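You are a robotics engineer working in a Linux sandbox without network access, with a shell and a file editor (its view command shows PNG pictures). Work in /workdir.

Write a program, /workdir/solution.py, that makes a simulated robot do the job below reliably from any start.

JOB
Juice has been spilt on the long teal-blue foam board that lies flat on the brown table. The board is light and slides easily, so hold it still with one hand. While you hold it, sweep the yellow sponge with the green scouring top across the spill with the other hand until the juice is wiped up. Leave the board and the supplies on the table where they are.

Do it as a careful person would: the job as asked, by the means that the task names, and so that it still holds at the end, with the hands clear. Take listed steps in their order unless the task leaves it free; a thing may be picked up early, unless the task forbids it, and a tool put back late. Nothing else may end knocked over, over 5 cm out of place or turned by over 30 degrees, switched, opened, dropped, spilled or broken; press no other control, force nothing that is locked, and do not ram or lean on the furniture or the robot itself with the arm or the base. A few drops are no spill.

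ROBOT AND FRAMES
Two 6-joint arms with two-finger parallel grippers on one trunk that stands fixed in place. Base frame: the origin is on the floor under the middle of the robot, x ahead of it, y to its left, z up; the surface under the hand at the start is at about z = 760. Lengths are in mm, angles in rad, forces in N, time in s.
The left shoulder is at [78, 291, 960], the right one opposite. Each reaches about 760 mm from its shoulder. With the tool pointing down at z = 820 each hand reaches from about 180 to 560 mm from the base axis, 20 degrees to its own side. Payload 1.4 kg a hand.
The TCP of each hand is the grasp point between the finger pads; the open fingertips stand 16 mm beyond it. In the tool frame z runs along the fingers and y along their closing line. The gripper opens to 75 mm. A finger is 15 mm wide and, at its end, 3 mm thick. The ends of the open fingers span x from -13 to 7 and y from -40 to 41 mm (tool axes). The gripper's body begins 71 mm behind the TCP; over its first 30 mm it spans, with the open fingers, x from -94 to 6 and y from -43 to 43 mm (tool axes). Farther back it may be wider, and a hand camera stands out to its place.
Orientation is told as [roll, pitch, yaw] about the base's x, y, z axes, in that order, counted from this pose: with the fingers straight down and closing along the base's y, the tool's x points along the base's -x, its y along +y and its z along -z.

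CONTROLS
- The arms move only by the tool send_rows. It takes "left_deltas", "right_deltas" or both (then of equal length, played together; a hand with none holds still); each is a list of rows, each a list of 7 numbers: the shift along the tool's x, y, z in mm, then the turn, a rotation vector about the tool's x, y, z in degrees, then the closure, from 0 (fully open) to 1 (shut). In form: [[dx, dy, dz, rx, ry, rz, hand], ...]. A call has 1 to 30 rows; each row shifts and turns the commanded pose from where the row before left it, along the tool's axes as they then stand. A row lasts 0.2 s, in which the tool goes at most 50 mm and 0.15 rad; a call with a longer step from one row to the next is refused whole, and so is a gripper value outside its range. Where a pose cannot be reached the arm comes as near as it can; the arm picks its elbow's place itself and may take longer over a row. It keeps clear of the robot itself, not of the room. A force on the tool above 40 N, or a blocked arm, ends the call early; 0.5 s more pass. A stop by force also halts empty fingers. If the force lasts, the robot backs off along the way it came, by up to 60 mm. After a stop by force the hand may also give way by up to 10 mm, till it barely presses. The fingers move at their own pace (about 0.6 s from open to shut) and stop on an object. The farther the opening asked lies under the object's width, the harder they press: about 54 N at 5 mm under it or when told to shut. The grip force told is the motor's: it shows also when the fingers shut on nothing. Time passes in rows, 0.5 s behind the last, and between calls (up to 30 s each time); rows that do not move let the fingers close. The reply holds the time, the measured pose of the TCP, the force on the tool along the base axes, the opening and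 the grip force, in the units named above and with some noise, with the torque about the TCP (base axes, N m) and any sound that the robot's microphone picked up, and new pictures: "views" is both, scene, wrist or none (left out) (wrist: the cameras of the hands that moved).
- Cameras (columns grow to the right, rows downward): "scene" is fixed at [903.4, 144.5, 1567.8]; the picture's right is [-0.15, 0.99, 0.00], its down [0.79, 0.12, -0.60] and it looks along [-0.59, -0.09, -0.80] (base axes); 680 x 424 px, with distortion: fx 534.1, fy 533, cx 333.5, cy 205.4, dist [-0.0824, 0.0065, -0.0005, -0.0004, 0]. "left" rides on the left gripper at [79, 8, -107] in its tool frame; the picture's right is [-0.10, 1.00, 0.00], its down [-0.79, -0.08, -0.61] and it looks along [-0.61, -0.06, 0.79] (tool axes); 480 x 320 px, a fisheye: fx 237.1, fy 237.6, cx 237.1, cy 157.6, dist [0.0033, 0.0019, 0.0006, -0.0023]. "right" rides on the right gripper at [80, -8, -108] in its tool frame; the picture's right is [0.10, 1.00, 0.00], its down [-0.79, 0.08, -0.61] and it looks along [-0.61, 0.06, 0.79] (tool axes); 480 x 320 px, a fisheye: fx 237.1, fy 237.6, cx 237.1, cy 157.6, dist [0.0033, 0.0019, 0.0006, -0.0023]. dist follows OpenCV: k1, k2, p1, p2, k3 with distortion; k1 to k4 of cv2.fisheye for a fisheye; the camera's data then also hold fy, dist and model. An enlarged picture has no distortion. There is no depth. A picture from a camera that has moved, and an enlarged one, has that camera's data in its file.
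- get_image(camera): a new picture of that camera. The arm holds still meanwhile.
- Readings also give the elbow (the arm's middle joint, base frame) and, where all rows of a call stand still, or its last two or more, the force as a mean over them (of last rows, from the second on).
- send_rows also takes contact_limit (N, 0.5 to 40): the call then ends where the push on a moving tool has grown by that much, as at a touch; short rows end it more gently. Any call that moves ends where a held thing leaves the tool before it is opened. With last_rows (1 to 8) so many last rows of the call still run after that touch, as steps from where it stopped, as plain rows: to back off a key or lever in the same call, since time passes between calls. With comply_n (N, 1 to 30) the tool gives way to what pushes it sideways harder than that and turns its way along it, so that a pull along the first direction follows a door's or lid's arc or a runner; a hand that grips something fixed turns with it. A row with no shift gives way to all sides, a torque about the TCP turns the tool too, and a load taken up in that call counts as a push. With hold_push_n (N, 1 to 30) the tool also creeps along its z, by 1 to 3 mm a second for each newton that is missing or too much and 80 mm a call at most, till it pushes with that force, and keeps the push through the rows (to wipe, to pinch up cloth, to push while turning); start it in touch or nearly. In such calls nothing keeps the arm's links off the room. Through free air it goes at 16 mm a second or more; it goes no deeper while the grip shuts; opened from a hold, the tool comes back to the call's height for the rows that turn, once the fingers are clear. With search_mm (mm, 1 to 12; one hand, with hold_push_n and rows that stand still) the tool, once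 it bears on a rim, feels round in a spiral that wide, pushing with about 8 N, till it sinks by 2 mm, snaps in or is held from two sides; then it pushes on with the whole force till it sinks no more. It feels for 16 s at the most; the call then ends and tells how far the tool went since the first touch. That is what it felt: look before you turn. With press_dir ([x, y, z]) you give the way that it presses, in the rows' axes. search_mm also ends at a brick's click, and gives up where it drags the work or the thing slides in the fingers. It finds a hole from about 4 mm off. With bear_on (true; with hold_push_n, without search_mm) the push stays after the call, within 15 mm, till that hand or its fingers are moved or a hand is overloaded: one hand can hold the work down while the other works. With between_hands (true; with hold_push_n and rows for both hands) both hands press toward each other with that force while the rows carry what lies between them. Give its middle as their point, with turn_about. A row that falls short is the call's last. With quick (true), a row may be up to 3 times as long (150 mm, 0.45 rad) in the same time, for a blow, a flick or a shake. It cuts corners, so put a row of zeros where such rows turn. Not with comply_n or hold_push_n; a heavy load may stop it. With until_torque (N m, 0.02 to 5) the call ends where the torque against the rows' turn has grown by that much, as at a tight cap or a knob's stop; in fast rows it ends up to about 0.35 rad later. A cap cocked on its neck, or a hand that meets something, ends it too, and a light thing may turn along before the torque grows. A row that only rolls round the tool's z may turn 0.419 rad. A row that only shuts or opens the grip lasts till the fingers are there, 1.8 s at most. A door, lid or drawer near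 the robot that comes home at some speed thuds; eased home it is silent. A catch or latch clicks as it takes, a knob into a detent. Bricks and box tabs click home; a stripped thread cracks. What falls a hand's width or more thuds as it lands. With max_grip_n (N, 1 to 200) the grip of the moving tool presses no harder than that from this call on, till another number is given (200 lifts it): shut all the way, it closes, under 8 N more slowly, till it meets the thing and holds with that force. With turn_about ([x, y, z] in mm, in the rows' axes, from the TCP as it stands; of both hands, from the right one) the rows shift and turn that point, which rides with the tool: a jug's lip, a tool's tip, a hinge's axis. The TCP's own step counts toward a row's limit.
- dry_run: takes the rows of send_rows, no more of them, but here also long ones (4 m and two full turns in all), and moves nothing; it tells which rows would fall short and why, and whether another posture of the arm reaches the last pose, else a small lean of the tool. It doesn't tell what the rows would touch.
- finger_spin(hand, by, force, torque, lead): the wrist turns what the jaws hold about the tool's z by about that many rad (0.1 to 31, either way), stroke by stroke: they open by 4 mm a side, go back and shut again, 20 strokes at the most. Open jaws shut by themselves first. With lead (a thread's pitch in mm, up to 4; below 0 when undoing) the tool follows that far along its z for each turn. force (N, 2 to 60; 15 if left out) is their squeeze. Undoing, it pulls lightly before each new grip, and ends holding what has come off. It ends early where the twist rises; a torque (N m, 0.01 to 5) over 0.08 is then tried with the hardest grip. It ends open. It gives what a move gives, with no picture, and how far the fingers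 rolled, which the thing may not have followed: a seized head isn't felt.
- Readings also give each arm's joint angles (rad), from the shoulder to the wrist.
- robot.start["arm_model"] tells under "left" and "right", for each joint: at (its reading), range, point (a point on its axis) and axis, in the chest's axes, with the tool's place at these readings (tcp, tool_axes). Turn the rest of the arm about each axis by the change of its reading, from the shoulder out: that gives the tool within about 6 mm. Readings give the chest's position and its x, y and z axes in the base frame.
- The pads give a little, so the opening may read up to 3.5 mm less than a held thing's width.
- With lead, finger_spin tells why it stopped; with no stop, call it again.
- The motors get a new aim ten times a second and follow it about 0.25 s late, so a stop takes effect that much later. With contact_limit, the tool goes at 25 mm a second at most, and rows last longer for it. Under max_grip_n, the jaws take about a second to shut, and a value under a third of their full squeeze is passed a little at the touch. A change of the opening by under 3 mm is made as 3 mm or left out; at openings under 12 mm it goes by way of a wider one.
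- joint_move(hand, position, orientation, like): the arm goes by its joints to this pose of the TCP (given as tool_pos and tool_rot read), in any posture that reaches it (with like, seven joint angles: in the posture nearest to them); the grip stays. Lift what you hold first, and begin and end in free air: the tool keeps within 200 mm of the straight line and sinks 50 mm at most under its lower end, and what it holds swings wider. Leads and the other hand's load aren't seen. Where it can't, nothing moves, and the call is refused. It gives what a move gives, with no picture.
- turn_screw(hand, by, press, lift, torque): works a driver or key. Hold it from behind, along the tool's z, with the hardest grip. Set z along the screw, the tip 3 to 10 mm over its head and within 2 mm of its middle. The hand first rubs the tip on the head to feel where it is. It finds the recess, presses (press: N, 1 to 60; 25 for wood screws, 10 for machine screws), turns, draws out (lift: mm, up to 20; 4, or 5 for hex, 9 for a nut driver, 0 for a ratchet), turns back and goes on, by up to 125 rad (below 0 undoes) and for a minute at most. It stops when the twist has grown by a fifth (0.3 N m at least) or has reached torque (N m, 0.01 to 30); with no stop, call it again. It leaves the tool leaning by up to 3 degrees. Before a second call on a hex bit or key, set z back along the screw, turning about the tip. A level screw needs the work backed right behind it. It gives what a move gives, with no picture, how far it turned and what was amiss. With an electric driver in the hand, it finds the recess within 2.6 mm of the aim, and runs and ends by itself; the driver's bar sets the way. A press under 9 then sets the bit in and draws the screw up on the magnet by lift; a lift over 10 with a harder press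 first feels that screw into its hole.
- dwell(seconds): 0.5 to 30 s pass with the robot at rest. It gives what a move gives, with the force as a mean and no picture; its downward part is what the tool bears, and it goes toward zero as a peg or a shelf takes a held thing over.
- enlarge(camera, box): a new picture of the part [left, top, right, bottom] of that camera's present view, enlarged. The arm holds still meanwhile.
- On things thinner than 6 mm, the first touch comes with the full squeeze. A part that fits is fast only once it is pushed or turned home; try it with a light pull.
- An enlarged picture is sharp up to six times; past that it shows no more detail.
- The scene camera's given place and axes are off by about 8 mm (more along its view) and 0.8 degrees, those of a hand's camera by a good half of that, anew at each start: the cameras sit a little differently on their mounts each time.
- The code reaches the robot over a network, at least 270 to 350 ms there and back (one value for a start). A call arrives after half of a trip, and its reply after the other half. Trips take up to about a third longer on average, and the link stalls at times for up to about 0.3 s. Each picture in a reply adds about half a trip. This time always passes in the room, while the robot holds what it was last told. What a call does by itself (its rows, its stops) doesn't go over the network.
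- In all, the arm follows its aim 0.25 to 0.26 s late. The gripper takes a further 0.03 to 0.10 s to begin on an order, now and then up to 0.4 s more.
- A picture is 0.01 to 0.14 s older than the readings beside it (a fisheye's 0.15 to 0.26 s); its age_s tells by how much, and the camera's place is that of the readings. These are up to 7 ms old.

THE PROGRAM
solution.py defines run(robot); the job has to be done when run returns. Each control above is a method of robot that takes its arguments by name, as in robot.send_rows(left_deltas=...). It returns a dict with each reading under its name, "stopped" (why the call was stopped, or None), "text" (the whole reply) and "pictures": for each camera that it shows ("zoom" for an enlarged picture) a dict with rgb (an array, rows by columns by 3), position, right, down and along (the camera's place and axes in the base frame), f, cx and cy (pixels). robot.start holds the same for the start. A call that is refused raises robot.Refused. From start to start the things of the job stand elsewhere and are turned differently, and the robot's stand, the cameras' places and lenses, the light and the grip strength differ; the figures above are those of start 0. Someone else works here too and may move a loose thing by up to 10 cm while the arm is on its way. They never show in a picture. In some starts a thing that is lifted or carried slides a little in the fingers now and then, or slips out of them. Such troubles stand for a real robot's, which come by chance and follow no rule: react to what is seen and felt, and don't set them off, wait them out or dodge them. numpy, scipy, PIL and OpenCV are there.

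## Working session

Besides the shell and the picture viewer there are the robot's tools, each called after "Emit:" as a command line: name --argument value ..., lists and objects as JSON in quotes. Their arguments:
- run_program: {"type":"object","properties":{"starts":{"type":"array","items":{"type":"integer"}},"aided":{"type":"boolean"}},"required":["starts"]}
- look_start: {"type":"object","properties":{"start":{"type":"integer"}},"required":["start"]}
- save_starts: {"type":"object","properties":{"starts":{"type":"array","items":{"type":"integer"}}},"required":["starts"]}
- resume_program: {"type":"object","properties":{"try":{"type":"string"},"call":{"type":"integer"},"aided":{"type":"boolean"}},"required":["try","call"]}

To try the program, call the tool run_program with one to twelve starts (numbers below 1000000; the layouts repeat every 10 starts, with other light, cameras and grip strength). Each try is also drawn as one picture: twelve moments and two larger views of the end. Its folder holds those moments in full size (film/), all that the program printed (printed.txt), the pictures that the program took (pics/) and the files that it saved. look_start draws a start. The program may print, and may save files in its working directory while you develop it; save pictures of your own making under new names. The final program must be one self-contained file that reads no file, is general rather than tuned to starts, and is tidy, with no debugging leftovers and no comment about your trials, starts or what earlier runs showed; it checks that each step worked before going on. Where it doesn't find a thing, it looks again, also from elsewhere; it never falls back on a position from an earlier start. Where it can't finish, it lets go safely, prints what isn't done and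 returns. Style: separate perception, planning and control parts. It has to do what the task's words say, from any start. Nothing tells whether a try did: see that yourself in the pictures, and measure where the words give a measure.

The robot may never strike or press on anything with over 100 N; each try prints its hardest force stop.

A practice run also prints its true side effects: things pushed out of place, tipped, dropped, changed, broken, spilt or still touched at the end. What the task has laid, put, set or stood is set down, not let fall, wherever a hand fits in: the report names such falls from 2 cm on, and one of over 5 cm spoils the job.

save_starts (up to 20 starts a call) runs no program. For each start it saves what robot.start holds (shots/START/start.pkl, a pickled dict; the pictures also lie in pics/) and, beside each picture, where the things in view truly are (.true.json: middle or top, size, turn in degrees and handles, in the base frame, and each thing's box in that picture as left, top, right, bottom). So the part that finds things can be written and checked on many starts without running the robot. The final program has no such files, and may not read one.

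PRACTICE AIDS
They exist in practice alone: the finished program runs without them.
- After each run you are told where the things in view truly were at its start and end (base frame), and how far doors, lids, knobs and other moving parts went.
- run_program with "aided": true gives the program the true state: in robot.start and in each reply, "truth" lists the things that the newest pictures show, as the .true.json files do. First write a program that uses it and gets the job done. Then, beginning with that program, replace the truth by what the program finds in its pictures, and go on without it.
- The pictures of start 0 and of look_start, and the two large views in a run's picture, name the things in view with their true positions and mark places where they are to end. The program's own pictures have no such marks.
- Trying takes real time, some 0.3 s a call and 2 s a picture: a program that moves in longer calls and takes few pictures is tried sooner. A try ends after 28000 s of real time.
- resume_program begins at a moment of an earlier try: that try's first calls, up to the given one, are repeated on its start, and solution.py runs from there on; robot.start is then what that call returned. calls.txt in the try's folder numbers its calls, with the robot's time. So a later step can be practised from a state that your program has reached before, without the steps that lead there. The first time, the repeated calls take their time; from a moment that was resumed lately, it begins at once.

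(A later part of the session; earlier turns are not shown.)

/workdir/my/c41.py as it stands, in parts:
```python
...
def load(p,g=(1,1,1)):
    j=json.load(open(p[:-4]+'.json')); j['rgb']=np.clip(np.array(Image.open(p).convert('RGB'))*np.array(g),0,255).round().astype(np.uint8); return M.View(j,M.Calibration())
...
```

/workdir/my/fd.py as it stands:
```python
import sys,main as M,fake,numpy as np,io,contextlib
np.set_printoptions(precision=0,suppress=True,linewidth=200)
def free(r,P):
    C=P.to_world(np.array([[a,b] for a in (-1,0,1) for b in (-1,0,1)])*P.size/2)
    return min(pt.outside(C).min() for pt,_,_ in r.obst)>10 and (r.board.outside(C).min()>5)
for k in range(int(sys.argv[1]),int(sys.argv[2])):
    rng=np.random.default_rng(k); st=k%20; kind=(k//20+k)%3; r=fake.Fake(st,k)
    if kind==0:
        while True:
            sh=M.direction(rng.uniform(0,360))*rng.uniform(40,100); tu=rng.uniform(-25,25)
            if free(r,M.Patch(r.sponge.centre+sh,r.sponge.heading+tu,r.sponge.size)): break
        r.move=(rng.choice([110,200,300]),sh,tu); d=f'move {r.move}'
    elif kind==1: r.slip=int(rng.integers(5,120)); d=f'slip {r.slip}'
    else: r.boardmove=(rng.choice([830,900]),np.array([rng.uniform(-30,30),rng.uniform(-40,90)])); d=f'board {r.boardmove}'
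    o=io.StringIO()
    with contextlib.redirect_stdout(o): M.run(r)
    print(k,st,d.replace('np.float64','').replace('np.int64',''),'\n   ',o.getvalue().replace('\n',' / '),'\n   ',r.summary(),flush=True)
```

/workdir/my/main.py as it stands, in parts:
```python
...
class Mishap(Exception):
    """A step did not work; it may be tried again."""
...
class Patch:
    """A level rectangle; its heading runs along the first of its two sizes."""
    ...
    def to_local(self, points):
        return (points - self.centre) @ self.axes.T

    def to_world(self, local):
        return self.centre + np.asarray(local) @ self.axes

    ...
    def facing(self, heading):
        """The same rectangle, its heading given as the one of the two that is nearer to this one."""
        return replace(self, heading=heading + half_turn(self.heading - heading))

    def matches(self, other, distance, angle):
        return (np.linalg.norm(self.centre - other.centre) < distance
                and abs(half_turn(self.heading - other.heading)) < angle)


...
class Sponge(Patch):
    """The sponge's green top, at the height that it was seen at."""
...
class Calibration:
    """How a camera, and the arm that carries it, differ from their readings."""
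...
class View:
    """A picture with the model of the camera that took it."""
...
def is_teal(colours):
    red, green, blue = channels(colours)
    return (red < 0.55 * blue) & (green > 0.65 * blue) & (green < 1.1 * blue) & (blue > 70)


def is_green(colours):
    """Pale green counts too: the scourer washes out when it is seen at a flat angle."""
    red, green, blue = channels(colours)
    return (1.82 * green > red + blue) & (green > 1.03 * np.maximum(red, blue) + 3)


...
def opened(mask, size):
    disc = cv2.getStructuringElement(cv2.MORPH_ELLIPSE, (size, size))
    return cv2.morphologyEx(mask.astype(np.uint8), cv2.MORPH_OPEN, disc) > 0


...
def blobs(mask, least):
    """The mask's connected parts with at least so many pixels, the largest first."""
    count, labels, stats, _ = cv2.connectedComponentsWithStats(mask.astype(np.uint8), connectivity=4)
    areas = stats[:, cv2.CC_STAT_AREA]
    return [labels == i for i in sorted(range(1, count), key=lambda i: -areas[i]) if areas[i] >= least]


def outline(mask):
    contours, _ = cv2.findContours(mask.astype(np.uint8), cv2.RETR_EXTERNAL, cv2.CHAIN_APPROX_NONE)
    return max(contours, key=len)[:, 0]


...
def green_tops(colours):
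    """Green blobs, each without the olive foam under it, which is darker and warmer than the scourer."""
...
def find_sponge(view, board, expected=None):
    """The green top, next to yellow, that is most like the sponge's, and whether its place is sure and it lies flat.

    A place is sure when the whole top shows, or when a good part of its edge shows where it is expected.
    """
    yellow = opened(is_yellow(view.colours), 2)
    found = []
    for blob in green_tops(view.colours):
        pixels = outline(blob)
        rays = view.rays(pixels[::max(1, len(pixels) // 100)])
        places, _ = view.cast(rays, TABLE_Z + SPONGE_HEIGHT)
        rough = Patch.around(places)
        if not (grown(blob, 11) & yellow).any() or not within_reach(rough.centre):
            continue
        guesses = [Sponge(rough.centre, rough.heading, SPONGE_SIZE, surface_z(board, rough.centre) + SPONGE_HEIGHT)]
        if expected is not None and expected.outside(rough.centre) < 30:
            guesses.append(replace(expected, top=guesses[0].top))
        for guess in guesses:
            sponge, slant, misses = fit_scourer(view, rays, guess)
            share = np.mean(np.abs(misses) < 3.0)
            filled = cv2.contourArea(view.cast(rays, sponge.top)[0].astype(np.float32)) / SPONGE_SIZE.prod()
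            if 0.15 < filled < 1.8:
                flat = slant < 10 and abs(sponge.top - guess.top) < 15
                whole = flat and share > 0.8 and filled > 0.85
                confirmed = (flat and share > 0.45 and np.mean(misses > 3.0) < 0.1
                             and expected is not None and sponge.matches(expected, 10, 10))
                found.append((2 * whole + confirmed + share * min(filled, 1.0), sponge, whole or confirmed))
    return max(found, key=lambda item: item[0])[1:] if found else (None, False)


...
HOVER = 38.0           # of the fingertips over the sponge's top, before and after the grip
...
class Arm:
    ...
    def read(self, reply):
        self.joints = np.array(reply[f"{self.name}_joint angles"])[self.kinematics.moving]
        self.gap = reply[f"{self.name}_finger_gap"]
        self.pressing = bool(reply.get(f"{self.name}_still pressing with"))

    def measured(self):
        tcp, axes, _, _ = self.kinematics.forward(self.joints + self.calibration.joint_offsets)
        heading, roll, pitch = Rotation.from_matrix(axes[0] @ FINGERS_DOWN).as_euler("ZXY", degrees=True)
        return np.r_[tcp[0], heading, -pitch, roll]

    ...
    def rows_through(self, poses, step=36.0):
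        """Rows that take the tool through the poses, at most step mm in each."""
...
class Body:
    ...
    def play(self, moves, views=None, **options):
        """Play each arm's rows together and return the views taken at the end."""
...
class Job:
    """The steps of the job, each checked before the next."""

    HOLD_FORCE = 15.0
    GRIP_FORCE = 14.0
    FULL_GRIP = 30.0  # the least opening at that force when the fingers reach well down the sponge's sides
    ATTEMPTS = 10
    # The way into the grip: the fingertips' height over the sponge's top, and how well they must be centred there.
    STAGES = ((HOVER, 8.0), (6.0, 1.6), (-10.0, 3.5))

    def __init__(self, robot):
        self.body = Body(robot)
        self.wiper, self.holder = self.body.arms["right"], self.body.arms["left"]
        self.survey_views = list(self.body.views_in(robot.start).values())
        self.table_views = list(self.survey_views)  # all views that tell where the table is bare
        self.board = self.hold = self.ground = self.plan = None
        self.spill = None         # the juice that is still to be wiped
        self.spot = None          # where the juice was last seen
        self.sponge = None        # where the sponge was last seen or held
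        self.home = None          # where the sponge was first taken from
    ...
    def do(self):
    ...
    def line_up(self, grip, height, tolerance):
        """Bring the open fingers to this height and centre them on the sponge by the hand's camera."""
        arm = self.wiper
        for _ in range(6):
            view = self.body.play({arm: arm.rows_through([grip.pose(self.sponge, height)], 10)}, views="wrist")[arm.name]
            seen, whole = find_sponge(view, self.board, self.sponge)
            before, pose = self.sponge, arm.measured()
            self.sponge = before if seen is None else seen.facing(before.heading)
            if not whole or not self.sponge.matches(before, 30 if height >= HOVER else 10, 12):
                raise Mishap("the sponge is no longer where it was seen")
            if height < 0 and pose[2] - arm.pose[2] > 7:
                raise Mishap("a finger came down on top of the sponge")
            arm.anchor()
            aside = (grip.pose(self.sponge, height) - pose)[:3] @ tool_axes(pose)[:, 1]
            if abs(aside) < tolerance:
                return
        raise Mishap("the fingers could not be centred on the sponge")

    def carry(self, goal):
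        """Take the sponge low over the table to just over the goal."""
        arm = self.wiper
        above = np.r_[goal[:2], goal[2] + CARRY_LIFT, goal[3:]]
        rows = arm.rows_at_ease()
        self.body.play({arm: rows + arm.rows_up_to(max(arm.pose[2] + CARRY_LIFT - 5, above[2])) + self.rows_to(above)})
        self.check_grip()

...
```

```bash
cd /workdir/my; python3 - <<'E'
import pickle,numpy as np
np.set_printoptions(precision=2,suppress=True,linewidth=200)
out=pickle.load(open('c41.pkl','rb'))
for p,n,b in out:
    b=np.array(b)
    if b[1]<.62 or b[4]>.06 or b[6]>5 or abs(b[8])>12.5: print(p,n,b)
E
grep -h "find_sponge" ../runs/012_*/trace.txt ../runs/016_*/trace.txt ../runs/020_*/trace.txt | grep -o "top=np.float64([0-9.]*" | cut -d'(' -f2 | sort -n | awk '{a[NR]=$1} END{print NR,a[1],a[5],a[int(NR/2)],a[NR-5],a[NR]}'
```

```text
012_start100/pics/011_right.png magenta [202.4    0.93   0.98   0.01   0.     0.     5.14   2.41   1.06   1.13]
012_start100/pics/017_right.png warm [160.16   0.78   0.92   0.04   0.01   0.     8.55   5.37  -4.35   0.73]
012_start100/pics/017_right.png magenta [160.16   0.62   0.67   0.     0.     0.     9.08   4.    -3.38   0.43]
012_start104/pics/009_right.png cool [220.83   1.     1.     0.     0.     0.     1.89   2.91  12.59   1.25]
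012_start104/pics/009_right.png magenta [220.83   0.99   1.     0.     0.     0.     5.07   1.83   7.78   1.16]
012_start104/pics/010_right.png warm [194.55   0.67   0.76   0.07   0.07   0.02  11.03   0.71   5.01   1.04]
012_start104/pics/010_right.png magenta [194.55   0.79   0.84   0.06   0.05   0.04  10.11   5.71   0.63   0.83]
012_start104/pics/011_right.png warm [193.13   0.79   0.9    0.08   0.05   0.04   5.54   0.58   6.62   1.07]
012_start104/pics/011_right.png magenta [193.13   0.66   0.74   0.06   0.03   0.03  17.05   2.32   0.72   0.83]
012_start104/pics/013_right.png warm [195.2    0.61   0.77   0.21   0.15   0.09  22.11   1.95  -0.08   1.08]
012_start104/pics/013_right.png magenta [195.2    0.59   0.75   0.1    0.04   0.    24.93   4.55  -3.04   0.71]
012_start104/pics/014_right.png warm [178.67   0.66   0.75   0.06   0.     0.    21.6    6.23  -2.76   0.61]
012_start104/pics/014_right.png magenta [178.67   0.52   0.62   0.07   0.03   0.    26.01   3.09  -1.64   0.41]
012_start104/pics/015_right.png dark [154.17   0.89   0.96   0.02   0.     0.     5.36   2.58   9.17   1.53]
012_start104/pics/015_right.png warm [154.17   0.87   1.     0.1    0.     0.    15.8    7.72  -1.37   0.7 ]
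012_start104/pics/015_right.png magenta [154.17   0.86   0.99   0.08   0.     0.    16.08   7.73  -1.41   0.67]
012_start104/pics/029_right.png warm [227.16   0.93   0.97   0.05   0.03   0.     6.65   0.95   6.72   1.14]
012_start104/pics/029_right.png cool [227.16   1.     1.     0.     0.     0.     3.25   3.15  13.71   1.3 ]
012_start104/pics/029_right.png magenta [227.16   0.72   0.84   0.05   0.03   0.03  11.8    1.75   2.86   0.94]
012_start105/pics/017_right.png warm [135.01   0.59   0.7    0.07   0.     0.     2.91   2.37   1.76   1.03]
012_start105/pics/017_right.png magenta [135.01   0.6    0.63   0.01   0.     0.     2.54   1.02   1.27   0.86]
012_start108/pics/014_right.png magenta [141.54   0.58   0.77   0.1    0.     0.     7.7    2.35  -7.81   0.83]
012_start109/pics/011_right.png magenta [178.64   0.74   0.83   0.05   0.03   0.02   5.06   4.45  -6.34   0.81]
012_start109/pics/013_right.png warm [148.85   0.8    0.89   0.03   0.01   0.     6.24   2.47  -3.56   0.92]
012_start109/pics/013_right.png magenta [148.85   0.57   0.66   0.04   0.     0.     9.3    1.93  -4.4    0.36]
012_start114/pics/010_right.png magenta [189.7    0.8    0.96   0.09   0.     0.     5.31   1.19   4.48   1.12]
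012_start114/pics/013_right.png warm [170.44   0.74   0.82   0.11   0.09   0.05   1.93   1.84   4.27   0.99]
012_start114/pics/014_right.png warm [146.91   0.6    0.75   0.09   0.01   0.01  17.24   4.94  -1.43   0.58]
012_start114/pics/014_right.png magenta [146.91   0.86   0.98   0.07   0.     0.    16.17   9.16  -5.21   0.64]
012_start114/pics/027_right.png magenta [223.47   0.92   1.     0.06   0.     0.     5.19   1.48   5.24   1.14]
012_start116/pics/016_right.png warm [160.23   0.55   0.64   0.03   0.     0.     6.51   0.5   -6.     0.85]
012_start116/pics/016_right.png magenta [160.23   0.6    0.62   0.     0.     0.     2.17   2.4   -4.78   0.38]
012_start116/pics/017_right.png warm [145.17   0.58   0.61   0.     0.     0.     3.12   2.33  -4.37   0.37]
012_start116/pics/017_right.png magenta [145.17   0.53   0.56   0.     0.     0.     4.09   2.17  -5.11   0.29]
020_start240/pics/013_right.png magenta [177.91   0.88   0.98   0.03   0.     0.     5.2    2.43   2.26   1.12]
020_start240/pics/014_right.png warm [151.88   0.78   0.85   0.02   0.     0.     5.24   3.98  -0.13   0.79]
020_start240/pics/014_right.png magenta [151.88   0.7    0.83   0.04   0.02   0.01   5.31   7.13  -2.22   0.56]
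020_start243/pics/013_right.png warm [133.95   0.74   0.82   0.13   0.09   0.     1.32   2.37   5.16   1.14]
020_start243/pics/013_right.png magenta [133.95   0.6    0.7    0.05   0.04   0.04   1.53   2.57   2.93   0.73]
020_start249/pics/013_right.png magenta [143.02   0.58   0.6    0.     0.     0.     5.44   1.93  -5.81   0.36]
021_start300/pics/014_right.png warm [149.17   0.63   0.8    0.11   0.09   0.05   8.37   2.03   0.61   0.97]
021_start300/pics/014_right.png magenta [149.17   0.57   0.73   0.08   0.01   0.    13.01   4.45  -1.91   0.63]
021_start302/pics/014_right.png magenta [139.98   0.71   0.79   0.07   0.06   0.03   2.02   4.82  -5.91   0.78]
021_start304/pics/009_right.png plain [227.19   1.     1.     0.     0.     0.     0.     2.97  13.09   1.27]
021_start304/pics/009_right.png dark [227.19   1.     1.     0.     0.     0.     0.29   2.9   12.83   1.26]
021_start304/pics/009_right.png cool [227.19   1.     1.     0.     0.     0.     2.04   2.98  14.11   1.27]
021_start304/pics/010_right.png plain [196.03   1.     1.     0.     0.     0.     0.     2.97  13.07   1.31]
021_start304/pics/010_right.png dark [196.03   1.     1.     0.     0.     0.     0.46   2.81  12.83   1.3 ]
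021_start304/pics/010_right.png cool [196.03   1.     1.     0.     0.     0.     1.05   3.24  13.67   1.33]
021_start304/pics/011_right.png plain [199.22   1.     1.     0.     0.     0.     0.     2.91  13.4    1.37]
021_start304/pics/011_right.png dark [199.22   1.     1.     0.     0.     0.     0.79   2.77  12.98   1.36]
021_start304/pics/011_right.png cool [199.22   1.     1.     0.     0.     0.     0.46   3.34  13.59   1.41]
021_start304/pics/011_right.png magenta [199.22   0.94   0.98   0.01   0.     0.     7.89   1.77   9.84   1.25]
021_start304/pics/013_right.png plain [179.82   1.     1.     0.     0.     0.     0.     3.05  12.57   1.42]
021_start304/pics/013_right.png cool [179.82   1.     1.     0.     0.     0.     0.24   3.25  12.66   1.43]
021_start304/pics/013_right.png magenta [179.82   0.88   0.97   0.02   0.     0.     6.4    1.47   9.35   1.19]
021_start304/pics/014_right.png warm [155.57   0.78   0.89   0.1    0.08   0.06  10.42   3.1    5.11   0.95]
021_start304/pics/014_right.png magenta [155.57   0.91   1.     0.07   0.     0.    13.6    7.3    1.06   0.74]
021_start305/pics/015_right.png magenta [134.32   0.62   0.65   0.01   0.     0.     2.88   1.62   2.37   0.86]
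021_start306/pics/011_right.png warm [171.4    0.46   0.48   0.     0.     0.     3.68   2.47  -4.75   0.32]
021_start306/pics/011_right.png magenta [171.4    0.54   0.57   0.     0.     0.     4.56   3.11  -5.07   0.26]
021_start306/pics/012_right.png warm [169.8    0.43   0.47   0.     0.     0.     3.75   2.95  -4.82   0.35]
021_start306/pics/012_right.png magenta [169.8    0.5    0.51   0.     0.     0.     1.71   0.95  -3.     0.25]
021_start306/pics/013_right.png warm [171.12   0.53   0.65   0.06   0.01   0.     5.99   2.43  -7.83   0.79]
021_start306/pics/013_right.png magenta [171.12   0.52   0.54   0.     0.     0.     3.07   2.47  -4.34   0.29]
021_start306/pics/015_right.png warm [170.35   0.38   0.48   0.07   0.01   0.     7.03   2.98  -8.15   0.53]
021_start306/pics/015_right.png magenta [170.35   0.47   0.49   0.     0.     0.     2.46   1.57  -3.03   0.25]
021_start306/pics/016_right.png warm [156.01   0.59   0.62   0.     0.     0.     3.12   2.15  -5.16   0.27]
021_start306/pics/016_right.png magenta [156.01   0.58   0.6    0.     0.     0.     3.22   1.97  -5.39   0.25]
021_start306/pics/017_right.png dark [142.52   0.56   0.6    0.     0.     0.     3.47   2.8   -5.24   0.36]
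021_start306/pics/017_right.png warm [142.52   0.59   0.62   0.     0.     0.     1.48   0.47  -3.16   0.19]
021_start306/pics/017_right.png magenta [142.52   0.59   0.61   0.     0.     0.     0.95   0.57  -3.46   0.18]
021_start307/pics/014_right.png cool [137.97   0.73   0.92   0.15   0.06   0.02   0.54   1.13   2.58   1.05]
021_start307/pics/014_right.png magenta [137.97   0.56   0.67   0.1    0.05   0.     6.61   1.55  -0.78   0.87]
021_start307/pics/025_right.png warm [136.01   0.55   0.66   0.11   0.04   0.03   5.13   1.08   0.57   0.91]
021_start307/pics/025_right.png magenta [136.01   0.5    0.66   0.15   0.08   0.03   9.36   1.22  -1.83   0.87]
021_start308/pics/014_right.png warm [133.16   0.58   0.78   0.07   0.01   0.     5.37   2.14  -7.91   0.89]
021_start308/pics/014_right.png magenta [133.16   0.42   0.66   0.16   0.06   0.01   8.33   2.09  -9.27   0.82]
021_start309/pics/013_right.png magenta [151.53   0.69   0.81   0.06   0.02   0.01   5.99   6.81  -5.34   0.6 ]
021_start310/pics/011_right.png magenta [198.64   1.     1.     0.     0.     0.     5.16   2.14   1.03   1.13]
021_start310/pics/014_right.png warm [155.66   0.75   0.85   0.06   0.03   0.02   5.83   6.2   -3.14   0.68]
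021_start310/pics/014_right.png magenta [155.66   0.61   0.74   0.03   0.     0.     8.2    5.99  -3.66   0.46]
021_start311/pics/013_right.png warm [138.77   0.61   0.75   0.1    0.03   0.01   9.21   3.66  -1.53   0.7 ]
021_start311/pics/013_right.png magenta [138.77   0.59   0.68   0.02   0.     0.     9.54   5.19  -1.54   0.46]
257 786.5833795522667 789.5430475992913 793.1232884647197 799.7526528226788 803.1970503995177
```

```bash
cd /workdir/my; export OMP_NUM_THREADS=1; cat > c42.py <<'E'
import sys,json,glob,cv2,numpy as np, main as M
from PIL import Image
def load(p,g=(1,1,1)):
    j=json.load(open(p[:-4]+'.json')); j['rgb']=np.clip(np.array(Image.open(p).convert('RGB'))*np.array(g),0,255).round().astype(np.uint8); return M.View(j,M.Calibration())
P=['021_start306/pics/011','021_start306/pics/015','021_start306/pics/017','012_start104/pics/013','012_start104/pics/014','012_start116/pics/017','012_start109/pics/013','012_start114/pics/014']
rows=[]
for g in ((1,1,1),(.86,.8,.74),(.84,.77,.84)):
    tiles=[]
    for n in P:
        v=load(f'../runs/{n}_right.png',g)
        img=np.clip(v.colours*1.6,0,255).astype(np.uint8)[...,::-1].copy()
        for b in M.green_tops(v.colours): cv2.drawContours(img,[M.outline(b)[:,None]],-1,(0,0,255),1)
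        tiles.append(img[0:260,125:355])
    rows.append(np.hstack(tiles))
cv2.imwrite('a.png',np.vstack(rows))
E
python3 c42.py
```

```text
(no output)
```

View /workdir/my/a.png

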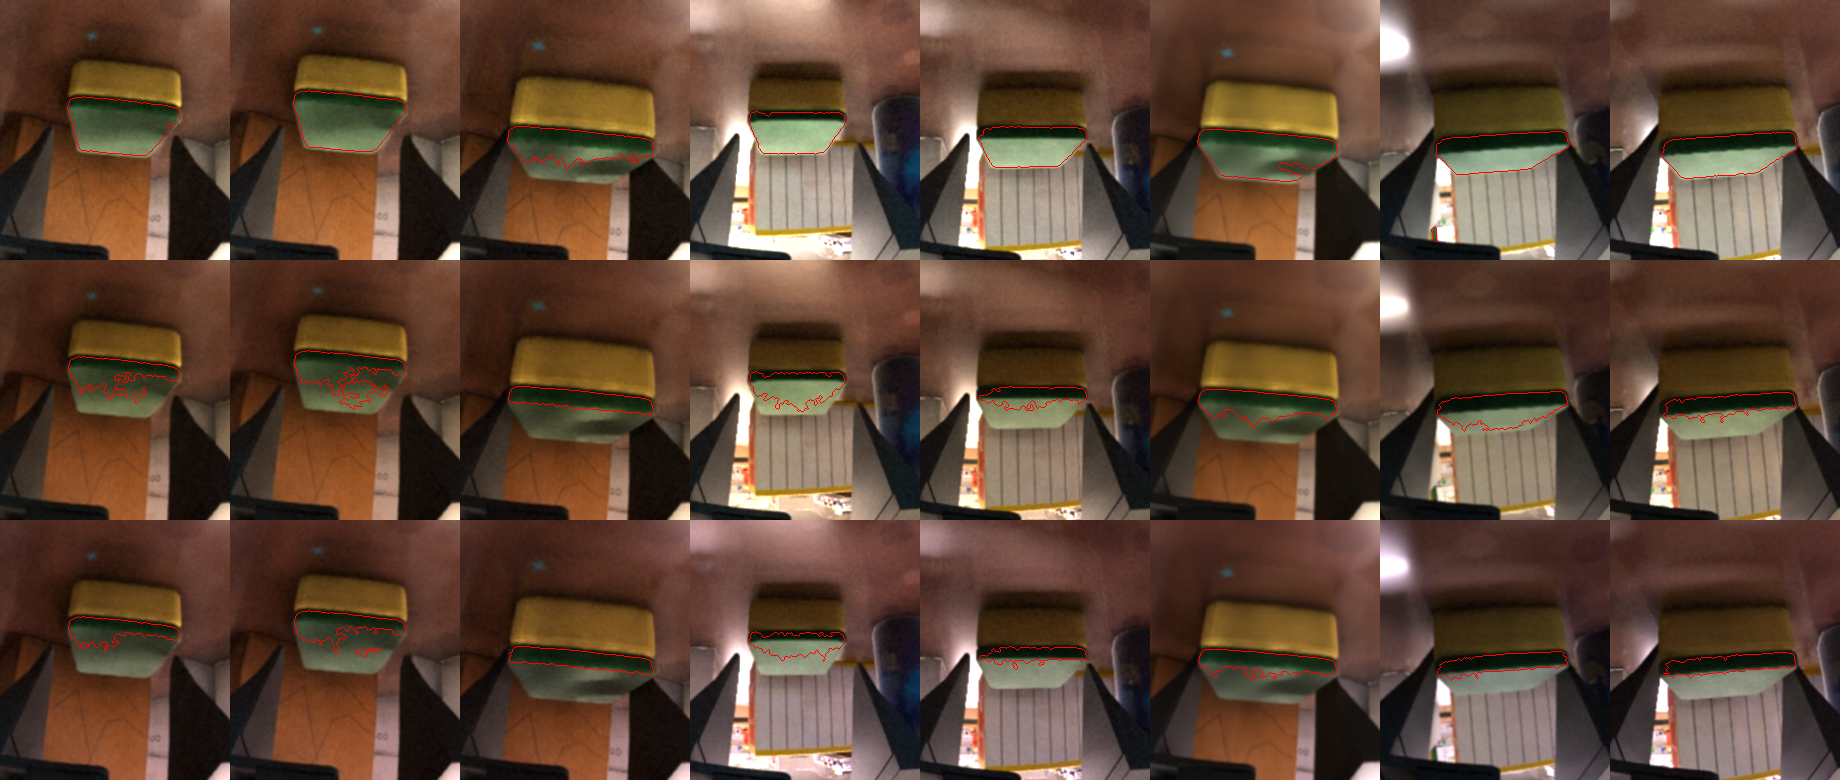

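```bash
cd /workdir/my; export OMP_NUM_THREADS=1; cat > c43.py <<'E'
import sys,json,glob,cv2,numpy as np, main as M
from PIL import Image
np.set_printoptions(precision=3,suppress=True,linewidth=200)
R={}
for p in glob.glob('../shots/*/pics/000_right.png')+glob.glob('../runs/*/pics/000_right.png'):
    k=int(p.split('/')[2].split('start')[-1])
    if p.split('/')[2][:3] in ('017','018') or k in R: continue
    c=cv2.GaussianBlur(np.array(Image.open(p).convert('RGB')).astype(np.float32),(0,0),1.5)+1
    t=M.opened(M.is_teal(c),9); g=M.opened(M.is_green(c),5)
    if t.sum()<500: continue
    b=np.median(c[t],axis=0)
    gg=np.median(c[M.blobs(g,50)[0]],axis=0) if M.blobs(g,50) else np.full(3,np.nan)
    R[k]=np.r_[b,b[0]/b[1],b[2]/b[1],gg[0]/gg[1],gg[2]/gg[1]]
A=np.array(list(R.values())); print(len(A))
for q in (0,5,25,50,75,95,100): print(q,np.nanpercentile(A,q,axis=0))
for k in (306,104,116,109,114,307,100): print(k,R.get(k))
print(sorted([(round(v[4],3),k) for k,v in R.items()])[:10]); print(sorted([(round(v[4],3),k) for k,v in R.items()])[-10:])
print(sorted([(round(v[5],3),k) for k,v in R.items() if v[5]==v[5]])[-15:])
E
python3 c43.py
```

```text
118
0 [ 39.52  122.257 141.618   0.299   1.154   0.547   0.534]
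5 [ 41.131 127.868 156.071   0.312   1.171   0.574   0.571]
25 [ 45.779 139.698 169.106   0.323   1.194   0.607   0.609]
50 [ 48.76  148.122 178.9     0.329   1.205   0.642   0.638]
75 [ 52.572 155.673 188.177   0.336   1.223   0.671   0.657]
95 [ 56.79  171.208 210.206   0.345   1.256   0.704   0.682]
100 [ 72.998 212.376 254.537   0.35    1.298   0.927   0.874]
306 [ 41.35  122.257 141.618   0.338   1.158   0.611   0.534]
104 [ 53.077 152.562 178.897   0.348   1.173   0.718   0.648]
116 [ 51.22  154.511 181.563   0.331   1.175   0.66    0.609]
109 [ 44.826 135.994 166.921   0.33    1.227   0.699   0.701]
114 [ 47.681 141.761 169.1     0.336   1.193   0.701   0.65 ]
307 [ 41.99  127.924 154.022   0.328   1.204   0.592   0.591]
100 [ 52.577 154.015 187.383   0.341   1.217   0.673   0.647]
[(np.float32(1.154), 212), (np.float32(1.158), 306), (np.float32(1.16), 5), (np.float32(1.162), 25), (np.float32(1.165), 108), (np.float32(1.17), 308), (np.float32(1.171), 207), (np.float32(1.172), 30), (np.float32(1.172), 303), (np.float32(1.173), 104)]
[(np.float32(1.245), 11), (np.float32(1.25), 103), (np.float32(1.252), 255), (np.float32(1.256), 235), (np.float32(1.257), 205), (np.float32(1.257), 254), (np.float32(1.261), 17), (np.float32(1.267), 4), (np.float32(1.272), 0), (np.float32(1.298), 231)]
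[(np.float32(0.69), 239), (np.float32(0.691), 9), (np.float32(0.693), 304), (np.float32(0.695), 13), (np.float32(0.699), 109), (np.float32(0.701), 114), (np.float32(0.702), 39), (np.float32(0.702), 234), (np.float32(0.704), 16), (np.float32(0.709), 226), (np.float32(0.711), 224), (np.float32(0.718), 104), (np.float32(0.718), 214), (np.float32(0.726), 219), (np.float32(0.927), 301)]
```

```bash
cd /workdir/my; export OMP_NUM_THREADS=1; python3 - <<'E'
p='main.py'
s=open(p).read()
s=s.replace("np.mean(misses > 3.0) < 0.1","np.mean(misses > 6.0) < 0.1")
old=s[s.index("            seen, whole = find_sponge(view, self.board, self.sponge)\n            before, pose"):s.index("            if height < 0 and pose[2]")]
s=s.replace(old,"""            self.track_sponge(view, height < HOVER)
            pose = arm.measured()
""")
s=s.replace('''    def carry(self, goal):''','''    def track_sponge(self, view, close):
        """Take the sponge's place from this view; from close by, a part of it in line with its known place will do."""
        before = self.sponge
        seen, whole = find_sponge(view, self.board, before)
        if close and not whole and seen is not None and (np.abs(before.to_local(seen.centre)) < [28.0, 5.0]).all():
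            return
        self.sponge = before if seen is None else seen.facing(before.heading)
        if not whole or not self.sponge.matches(before, 10 if close else 30, 12):
            raise Mishap("the sponge is no longer where it was seen")

    def carry(self, goal):''')
open(p,'w').write(s)
E
diff main_v8.py main.py
cat > c44.py <<'E'
import sys,json,glob,cv2,pickle,numpy as np, main as M, main_v8 as O, collections
from PIL import Image
np.set_printoptions(precision=1,suppress=True,linewidth=200)
def load(p,g=(1,1,1)):
    j=json.load(open(p[:-4]+'.json')); j['rgb']=np.clip(np.array(Image.open(p).convert('RGB'))*np.array(g),0,255).round().astype(np.uint8); return M.View(j,M.Calibration())
board=M.Patch(np.array([0.,2000]),90,np.array([600.,220]))
G={'plain':(1,1,1),'dark':(.7,.7,.7),'warm':(.86,.8,.74),'cool':(.74,.8,.88),'magenta':(.84,.77,.84)}
C=collections.Counter()
class J: pass
def new(v,s):
    j=J(); j.sponge=s; j.board=board
    try: M.Job.track_sponge(j,v,True); return True
    except M.Mishap: return False
for p in sorted(sum([glob.glob(f'../runs/{r}_start*/pics/*_right.png') for r in sys.argv[1:]],[])):
    v=load(p)
    if v.origin[2]>960: continue
    s,w=M.find_sponge(v,board)
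    if s is None or np.linalg.norm(np.r_[s.centre,s.top]-v.origin)>205: continue
    C['n']+=1
    for name,g in G.items():
        v=load(p,g); a,w=O.find_sponge(v,board,s)
        C[name,'old']+=not(w and a.matches(s,10,12))
        ok=new(v,s); C[name,'new']+=not ok
        if not ok:
            a,w=M.find_sponge(v,board,s); print(p,name,w,None if a is None else s.to_local(a.centre))
    v=load(p)
    for d in ([0,14],[0,-14],[40,0],[-40,0],[18,0]):
        C['accepted though off',tuple(d)]+=new(v,M.replace(s,centre=s.to_world(d)))
print(C)
v=load('../runs/016_start242/pics/027_right.png'); print(M.find_sponge(v,board,M.Sponge(np.array([557.,-142]),-41.5,M.SPONGE_SIZE)))
E
time python3 c44.py 012 020 021
```

```text
502c502
<                 confirmed = (flat and share > 0.45 and np.mean(misses > 3.0) < 0.1
---
>                 confirmed = (flat and share > 0.45 and np.mean(misses > 6.0) < 0.1
1046,1050c1046,1047
<             seen, whole = find_sponge(view, self.board, self.sponge)
<             before, pose = self.sponge, arm.measured()
<             self.sponge = before if seen is None else seen.facing(before.heading)
<             if not whole or not self.sponge.matches(before, 30 if height >= HOVER else 10, 12):
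<                 raise Mishap("the sponge is no longer where it was seen")
---
>             self.track_sponge(view, height < HOVER)
>             pose = arm.measured()
1057a1055,1064
> 
>     def track_sponge(self, view, close):
>         """Take the sponge's place from this view; from close by, a part of it in line with its known place will do."""
>         before = self.sponge
>         seen, whole = find_sponge(view, self.board, before)
>         if close and not whole and seen is not None and (np.abs(before.to_local(seen.centre)) < [28.0, 5.0]).all():
>             return
>         self.sponge = before if seen is None else seen.facing(before.heading)
>         if not whole or not self.sponge.matches(before, 10 if close else 30, 12):
>             raise Mishap("the sponge is no longer where it was seen")
../runs/012_start104/pics/014_right.png warm False [19.7  8.8]
../runs/012_start104/pics/014_right.png magenta False [33.9  1.9]
../runs/012_start104/pics/015_right.png warm True [37.6  5.6]
../runs/012_start104/pics/015_right.png magenta True [41.1  6.1]
../runs/012_start114/pics/014_right.png warm False [14.9  8.6]
../runs/012_start114/pics/014_right.png magenta True [37.9  9.7]
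../runs/021_start300/pics/014_right.png magenta False [11.7  5.8]
../runs/021_start304/pics/014_right.png magenta True [43.7  5.5]
../runs/021_start307/pics/025_right.png magenta False None
Counter({'n': 145, ('warm', 'old'): 13, ('magenta', 'old'): 11, ('magenta', 'new'): 6, ('dark', 'old'): 3, ('warm', 'new'): 3, ('accepted though off', (18, 0)): 3, ('plain', 'old'): 1, ('cool', 'old'): 1, ('plain', 'new'): 0, ('dark', 'new'): 0, ('cool', 'new'): 0, ('accepted though off', (0, 14)): 0, ('accepted though off', (0, -14)): 0, ('accepted though off', (40, 0)): 0, ('accepted though off', (-40, 0)): 0})
(None, False)
real	2m29.920s
user	2m28.865s
sys	0m6.321s
```

```bash
cd /workdir; export OMP_NUM_THREADS=1; timeout 560 python3 my/fd.py 0 15 2>&1 | cut -c1-260; cp my/main.py solution.py; cp my/main.py my/main_v9.py; awk 'length>120' solution.py
```

```text
0 0 move ((110), array([-37., -43.]), -22.951323803190267) 
    Trying again: the sponge is no longer where it was seen / The juice is wiped up and the sponge is back in its place. /  
    t79 calls25 pics18 passes4/6.0 back1/0 clear(39, 'obst0 ball10 right call15') arms74 trunk(19, 'r', 10, 16) ['moved', 'grip [-11.  -2.] -0 z33', 'release -3']
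1 1 slip 59 
    Trying again: left the tool / The juice is wiped up and the sponge is back in its place. /  
    t99 calls31 pics20 passes6/8.7 back2/1 clear(28, 'obst4 ball2 right call12') arms71 trunk(-30, 'r', 19, 16) ['grip [-13.   1.] 0 z31', 'slip from 2', 'grip [-27.  -1.] 0 z32', 'release -3']
2 2 board ((900), array([-12.,  66.])) 
    The juice is wiped up and the sponge is back in its place. /  
    t78 calls20 pics15 passes6/6.0 back3/1 clear(11, 'obst0 sponge call16') arms97 trunk(27, 'l', 1, 16) ['grip [-30.  -3.] -0 z34', 'release -3']
3 3 move ((300), array([47., 28.]), 15.063723260319847) 
    The juice is wiped up and the sponge is back in its place. /  
    t73 calls21 pics16 passes2/6.0 back0/0 clear(32, 'obst4 ball4 right call6') arms66 trunk(10, 'r', 5, 16) ['moved', 'grip [-11.  -4.] 0 z37', 'release -3']
4 4 slip 88 
    Trying again: left the tool / The juice is wiped up and the sponge is back in its place. /  
    t105 calls32 pics20 passes11/11.0 back2/-0 clear(17, 'obst0 ball10 right call29') arms93 trunk(2, 'r', 17, 16) ['grip [-27.  -2.] 0 z32', 'slip from 2', 'grip [-26.  -1.] 0 z34', 'release -3']
5 5 board ((900), array([18., 27.])) 
    The juice is wiped up and the sponge is back in its place. /  
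    t66 calls20 pics15 passes4/6.0 back1/0 clear(36, 'obst4 ball11 right call18') arms68 trunk(16, 'r', 5, 16) ['grip [-10.   0.] 0 z35', 'release -3']
6 6 move ((200), array([-70.,  70.]), 6.637813630357304) 
    Trying again: the sponge is no longer where it was seen / The juice is wiped up and the sponge is back in its place. /  
    t89 calls24 pics17 passes4/5.9 back1/1 clear(9, 'obst4 ball4 right call5') arms65 trunk(9, 'r', 5, 16) ['moved', 'grip [-11.  -2.] -0 z29', 'release -3']
7 7 slip 113 
    Trying again: left the tool / The juice is wiped up and the sponge is back in its place. /  
    t87 calls30 pics20 passes4/5.9 back3/0 clear(31, 'obst4 ball5 right call24') arms54 trunk(-12, 'r', 1, 5) ['grip [-5.  5.] -0 z33', 'slip from 14', 'grip [-2.  4.] -0 z33', 'release -3']
8 8 board ((900), array([29.,  1.])) 
    The juice is wiped up and the sponge is back in its place. /  
    t63 calls20 pics15 passes4/5.9 back0/0 clear(40, 'obst0 ball4 right call13') arms61 trunk(25, 'r', 5, 16) ['grip [-8.  2.] -1 z30', 'release -3']
9 9 move ((300), array([ 39., -42.]), 5.157407502578092) 
    The juice is wiped up and the sponge is back in its place. /  
    t66 calls20 pics15 passes4/6.0 back1/0 clear(16, 'obst7 sponge call17') arms76 trunk(1, 'l', 1, 11) ['moved', 'grip [-17.  -0.] -1 z30', 'release -3']
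10 10 slip 94 
    Trying again: left the tool / The juice is wiped up and the sponge is back in its place. /  
    t105 calls32 pics20 passes7/11.7 back4/11 clear(18, 'obst0 ball10 right call10') arms97 trunk(-26, 'r', 18, 16) ['grip [-25.  -1.] -6 z27', 'slip from 2', 'grip [-26.  -1.] -0 z30', 'release -3']
11 11 board ((830), array([-0., 38.])) 
    Trying again: the board has been moved / The juice is wiped up and the sponge is back in its place. /  
    t86 calls27 pics20 passes4/5.9 back1/1 clear(24, 'obst4 ball2 right call23') arms59 trunk(14, 'r', 21, 16) ['grip [-10.  -1.] 1 z28', 'release -3']
12 12 move ((110), array([-1., 97.]), -15.533980773011935) 
    Trying again: the sponge is no longer where it was seen / The juice is wiped up and the sponge is back in its place. /  
    t86 calls24 pics17 passes6/6.0 back2/0 clear(48, 'obst0 ball15 right call12') arms73 trunk(8, 'r', 5, 16) ['moved', 'grip [-15.  -2.] -6 z30', 'release -3']
13 13 slip 108 
    Trying again: left the tool / The juice is wiped up and the sponge is back in its place. /  
    t115 calls33 pics21 passes7/11.7 back1/1 clear(30, 'obst4 ball4 right call31') arms63 trunk(-7, 'l', 1, 5) ['grip [-14.  -7.] -0 z36', 'slip from 2', 'grip [-14.  -7.] 0 z37', 'release -3']
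14 14 board ((830), array([-8., 51.])) 
    Trying again: the board has been moved / The juice is wiped up and the sponge is back in its place. /  
    t82 calls28 pics21 passes4/5.9 back2/-0 clear(10, 'obst0 sponge call24') arms62 trunk(-2, 'r', 22, 16) ['grip [-34.   3.] -0 z32', 'release -3']
    """The green layer whose silhouette suits these sight lines best, its slant, and by how many pixels each misses it."""
        places = [np.array([x, arm.side * y]) for x, y in ((520.0, 120.0), (480.0, 260.0), (400.0, 0.0), (560.0, -30.0))]
            view = self.body.play({arm: arm.rows_through([grip.pose(self.sponge, height)], 10)}, views="wrist")[arm.name]
```

```bash
cd /workdir; python3 - <<'E'
p='my/main.py'
s=open(p).read()
s=s.replace('''    """The green layer whose silhouette suits these sight lines best, its slant, and by how many pixels each misses it."""''','''    """The green layer whose silhouette suits these sight lines best, its slant, and each line's miss in pixels."""''')
s=s.replace('''        places = [np.array([x, arm.side * y]) for x, y in ((520.0, 120.0), (480.0, 260.0), (400.0, 0.0), (560.0, -30.0))]
''','''        places = [np.array([x, arm.side * y]) for x, y in self.SEARCH]
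''')
s=s.replace('''    STAGES = ((HOVER, 8.0), (6.0, 1.6), (-10.0, 3.5))
''','''    STAGES = ((HOVER, 8.0), (6.0, 1.6), (-10.0, 3.5))
    # Views of these places, ahead and to the wiping hand's side, cover the table within its reach.
    SEARCH = ((520.0, 120.0), (480.0, 260.0), (400.0, 0.0), (560.0, -30.0))
''')
s=s.replace('''            view = self.body.play({arm: arm.rows_through([grip.pose(self.sponge, height)], 10)}, views="wrist")[arm.name]
            self.track_sponge(view, height < HOVER)
''','''            rows = arm.rows_through([grip.pose(self.sponge, height)], 10)
            self.track_sponge(self.body.play({arm: rows}, views="wrist")[arm.name], height < HOVER)
''')
open(p,'w').write(s)
E
export OMP_NUM_THREADS=1; python3 my/fake.py 2 | tail -2; cp my/main.py solution.py; cp my/main.py my/main_v9.py; awk 'length>120' solution.py | wc -l
```

```text
The juice is wiped up and the sponge is back in its place.
2 t72 calls20 pics15 passes4/6.0 back1/0 clear(67, 'obst0 sponge call15') arms73 trunk(7, 'r', 5, 16) ['grip [-14.  -2.] -0 z37', 'release -3']
0
```

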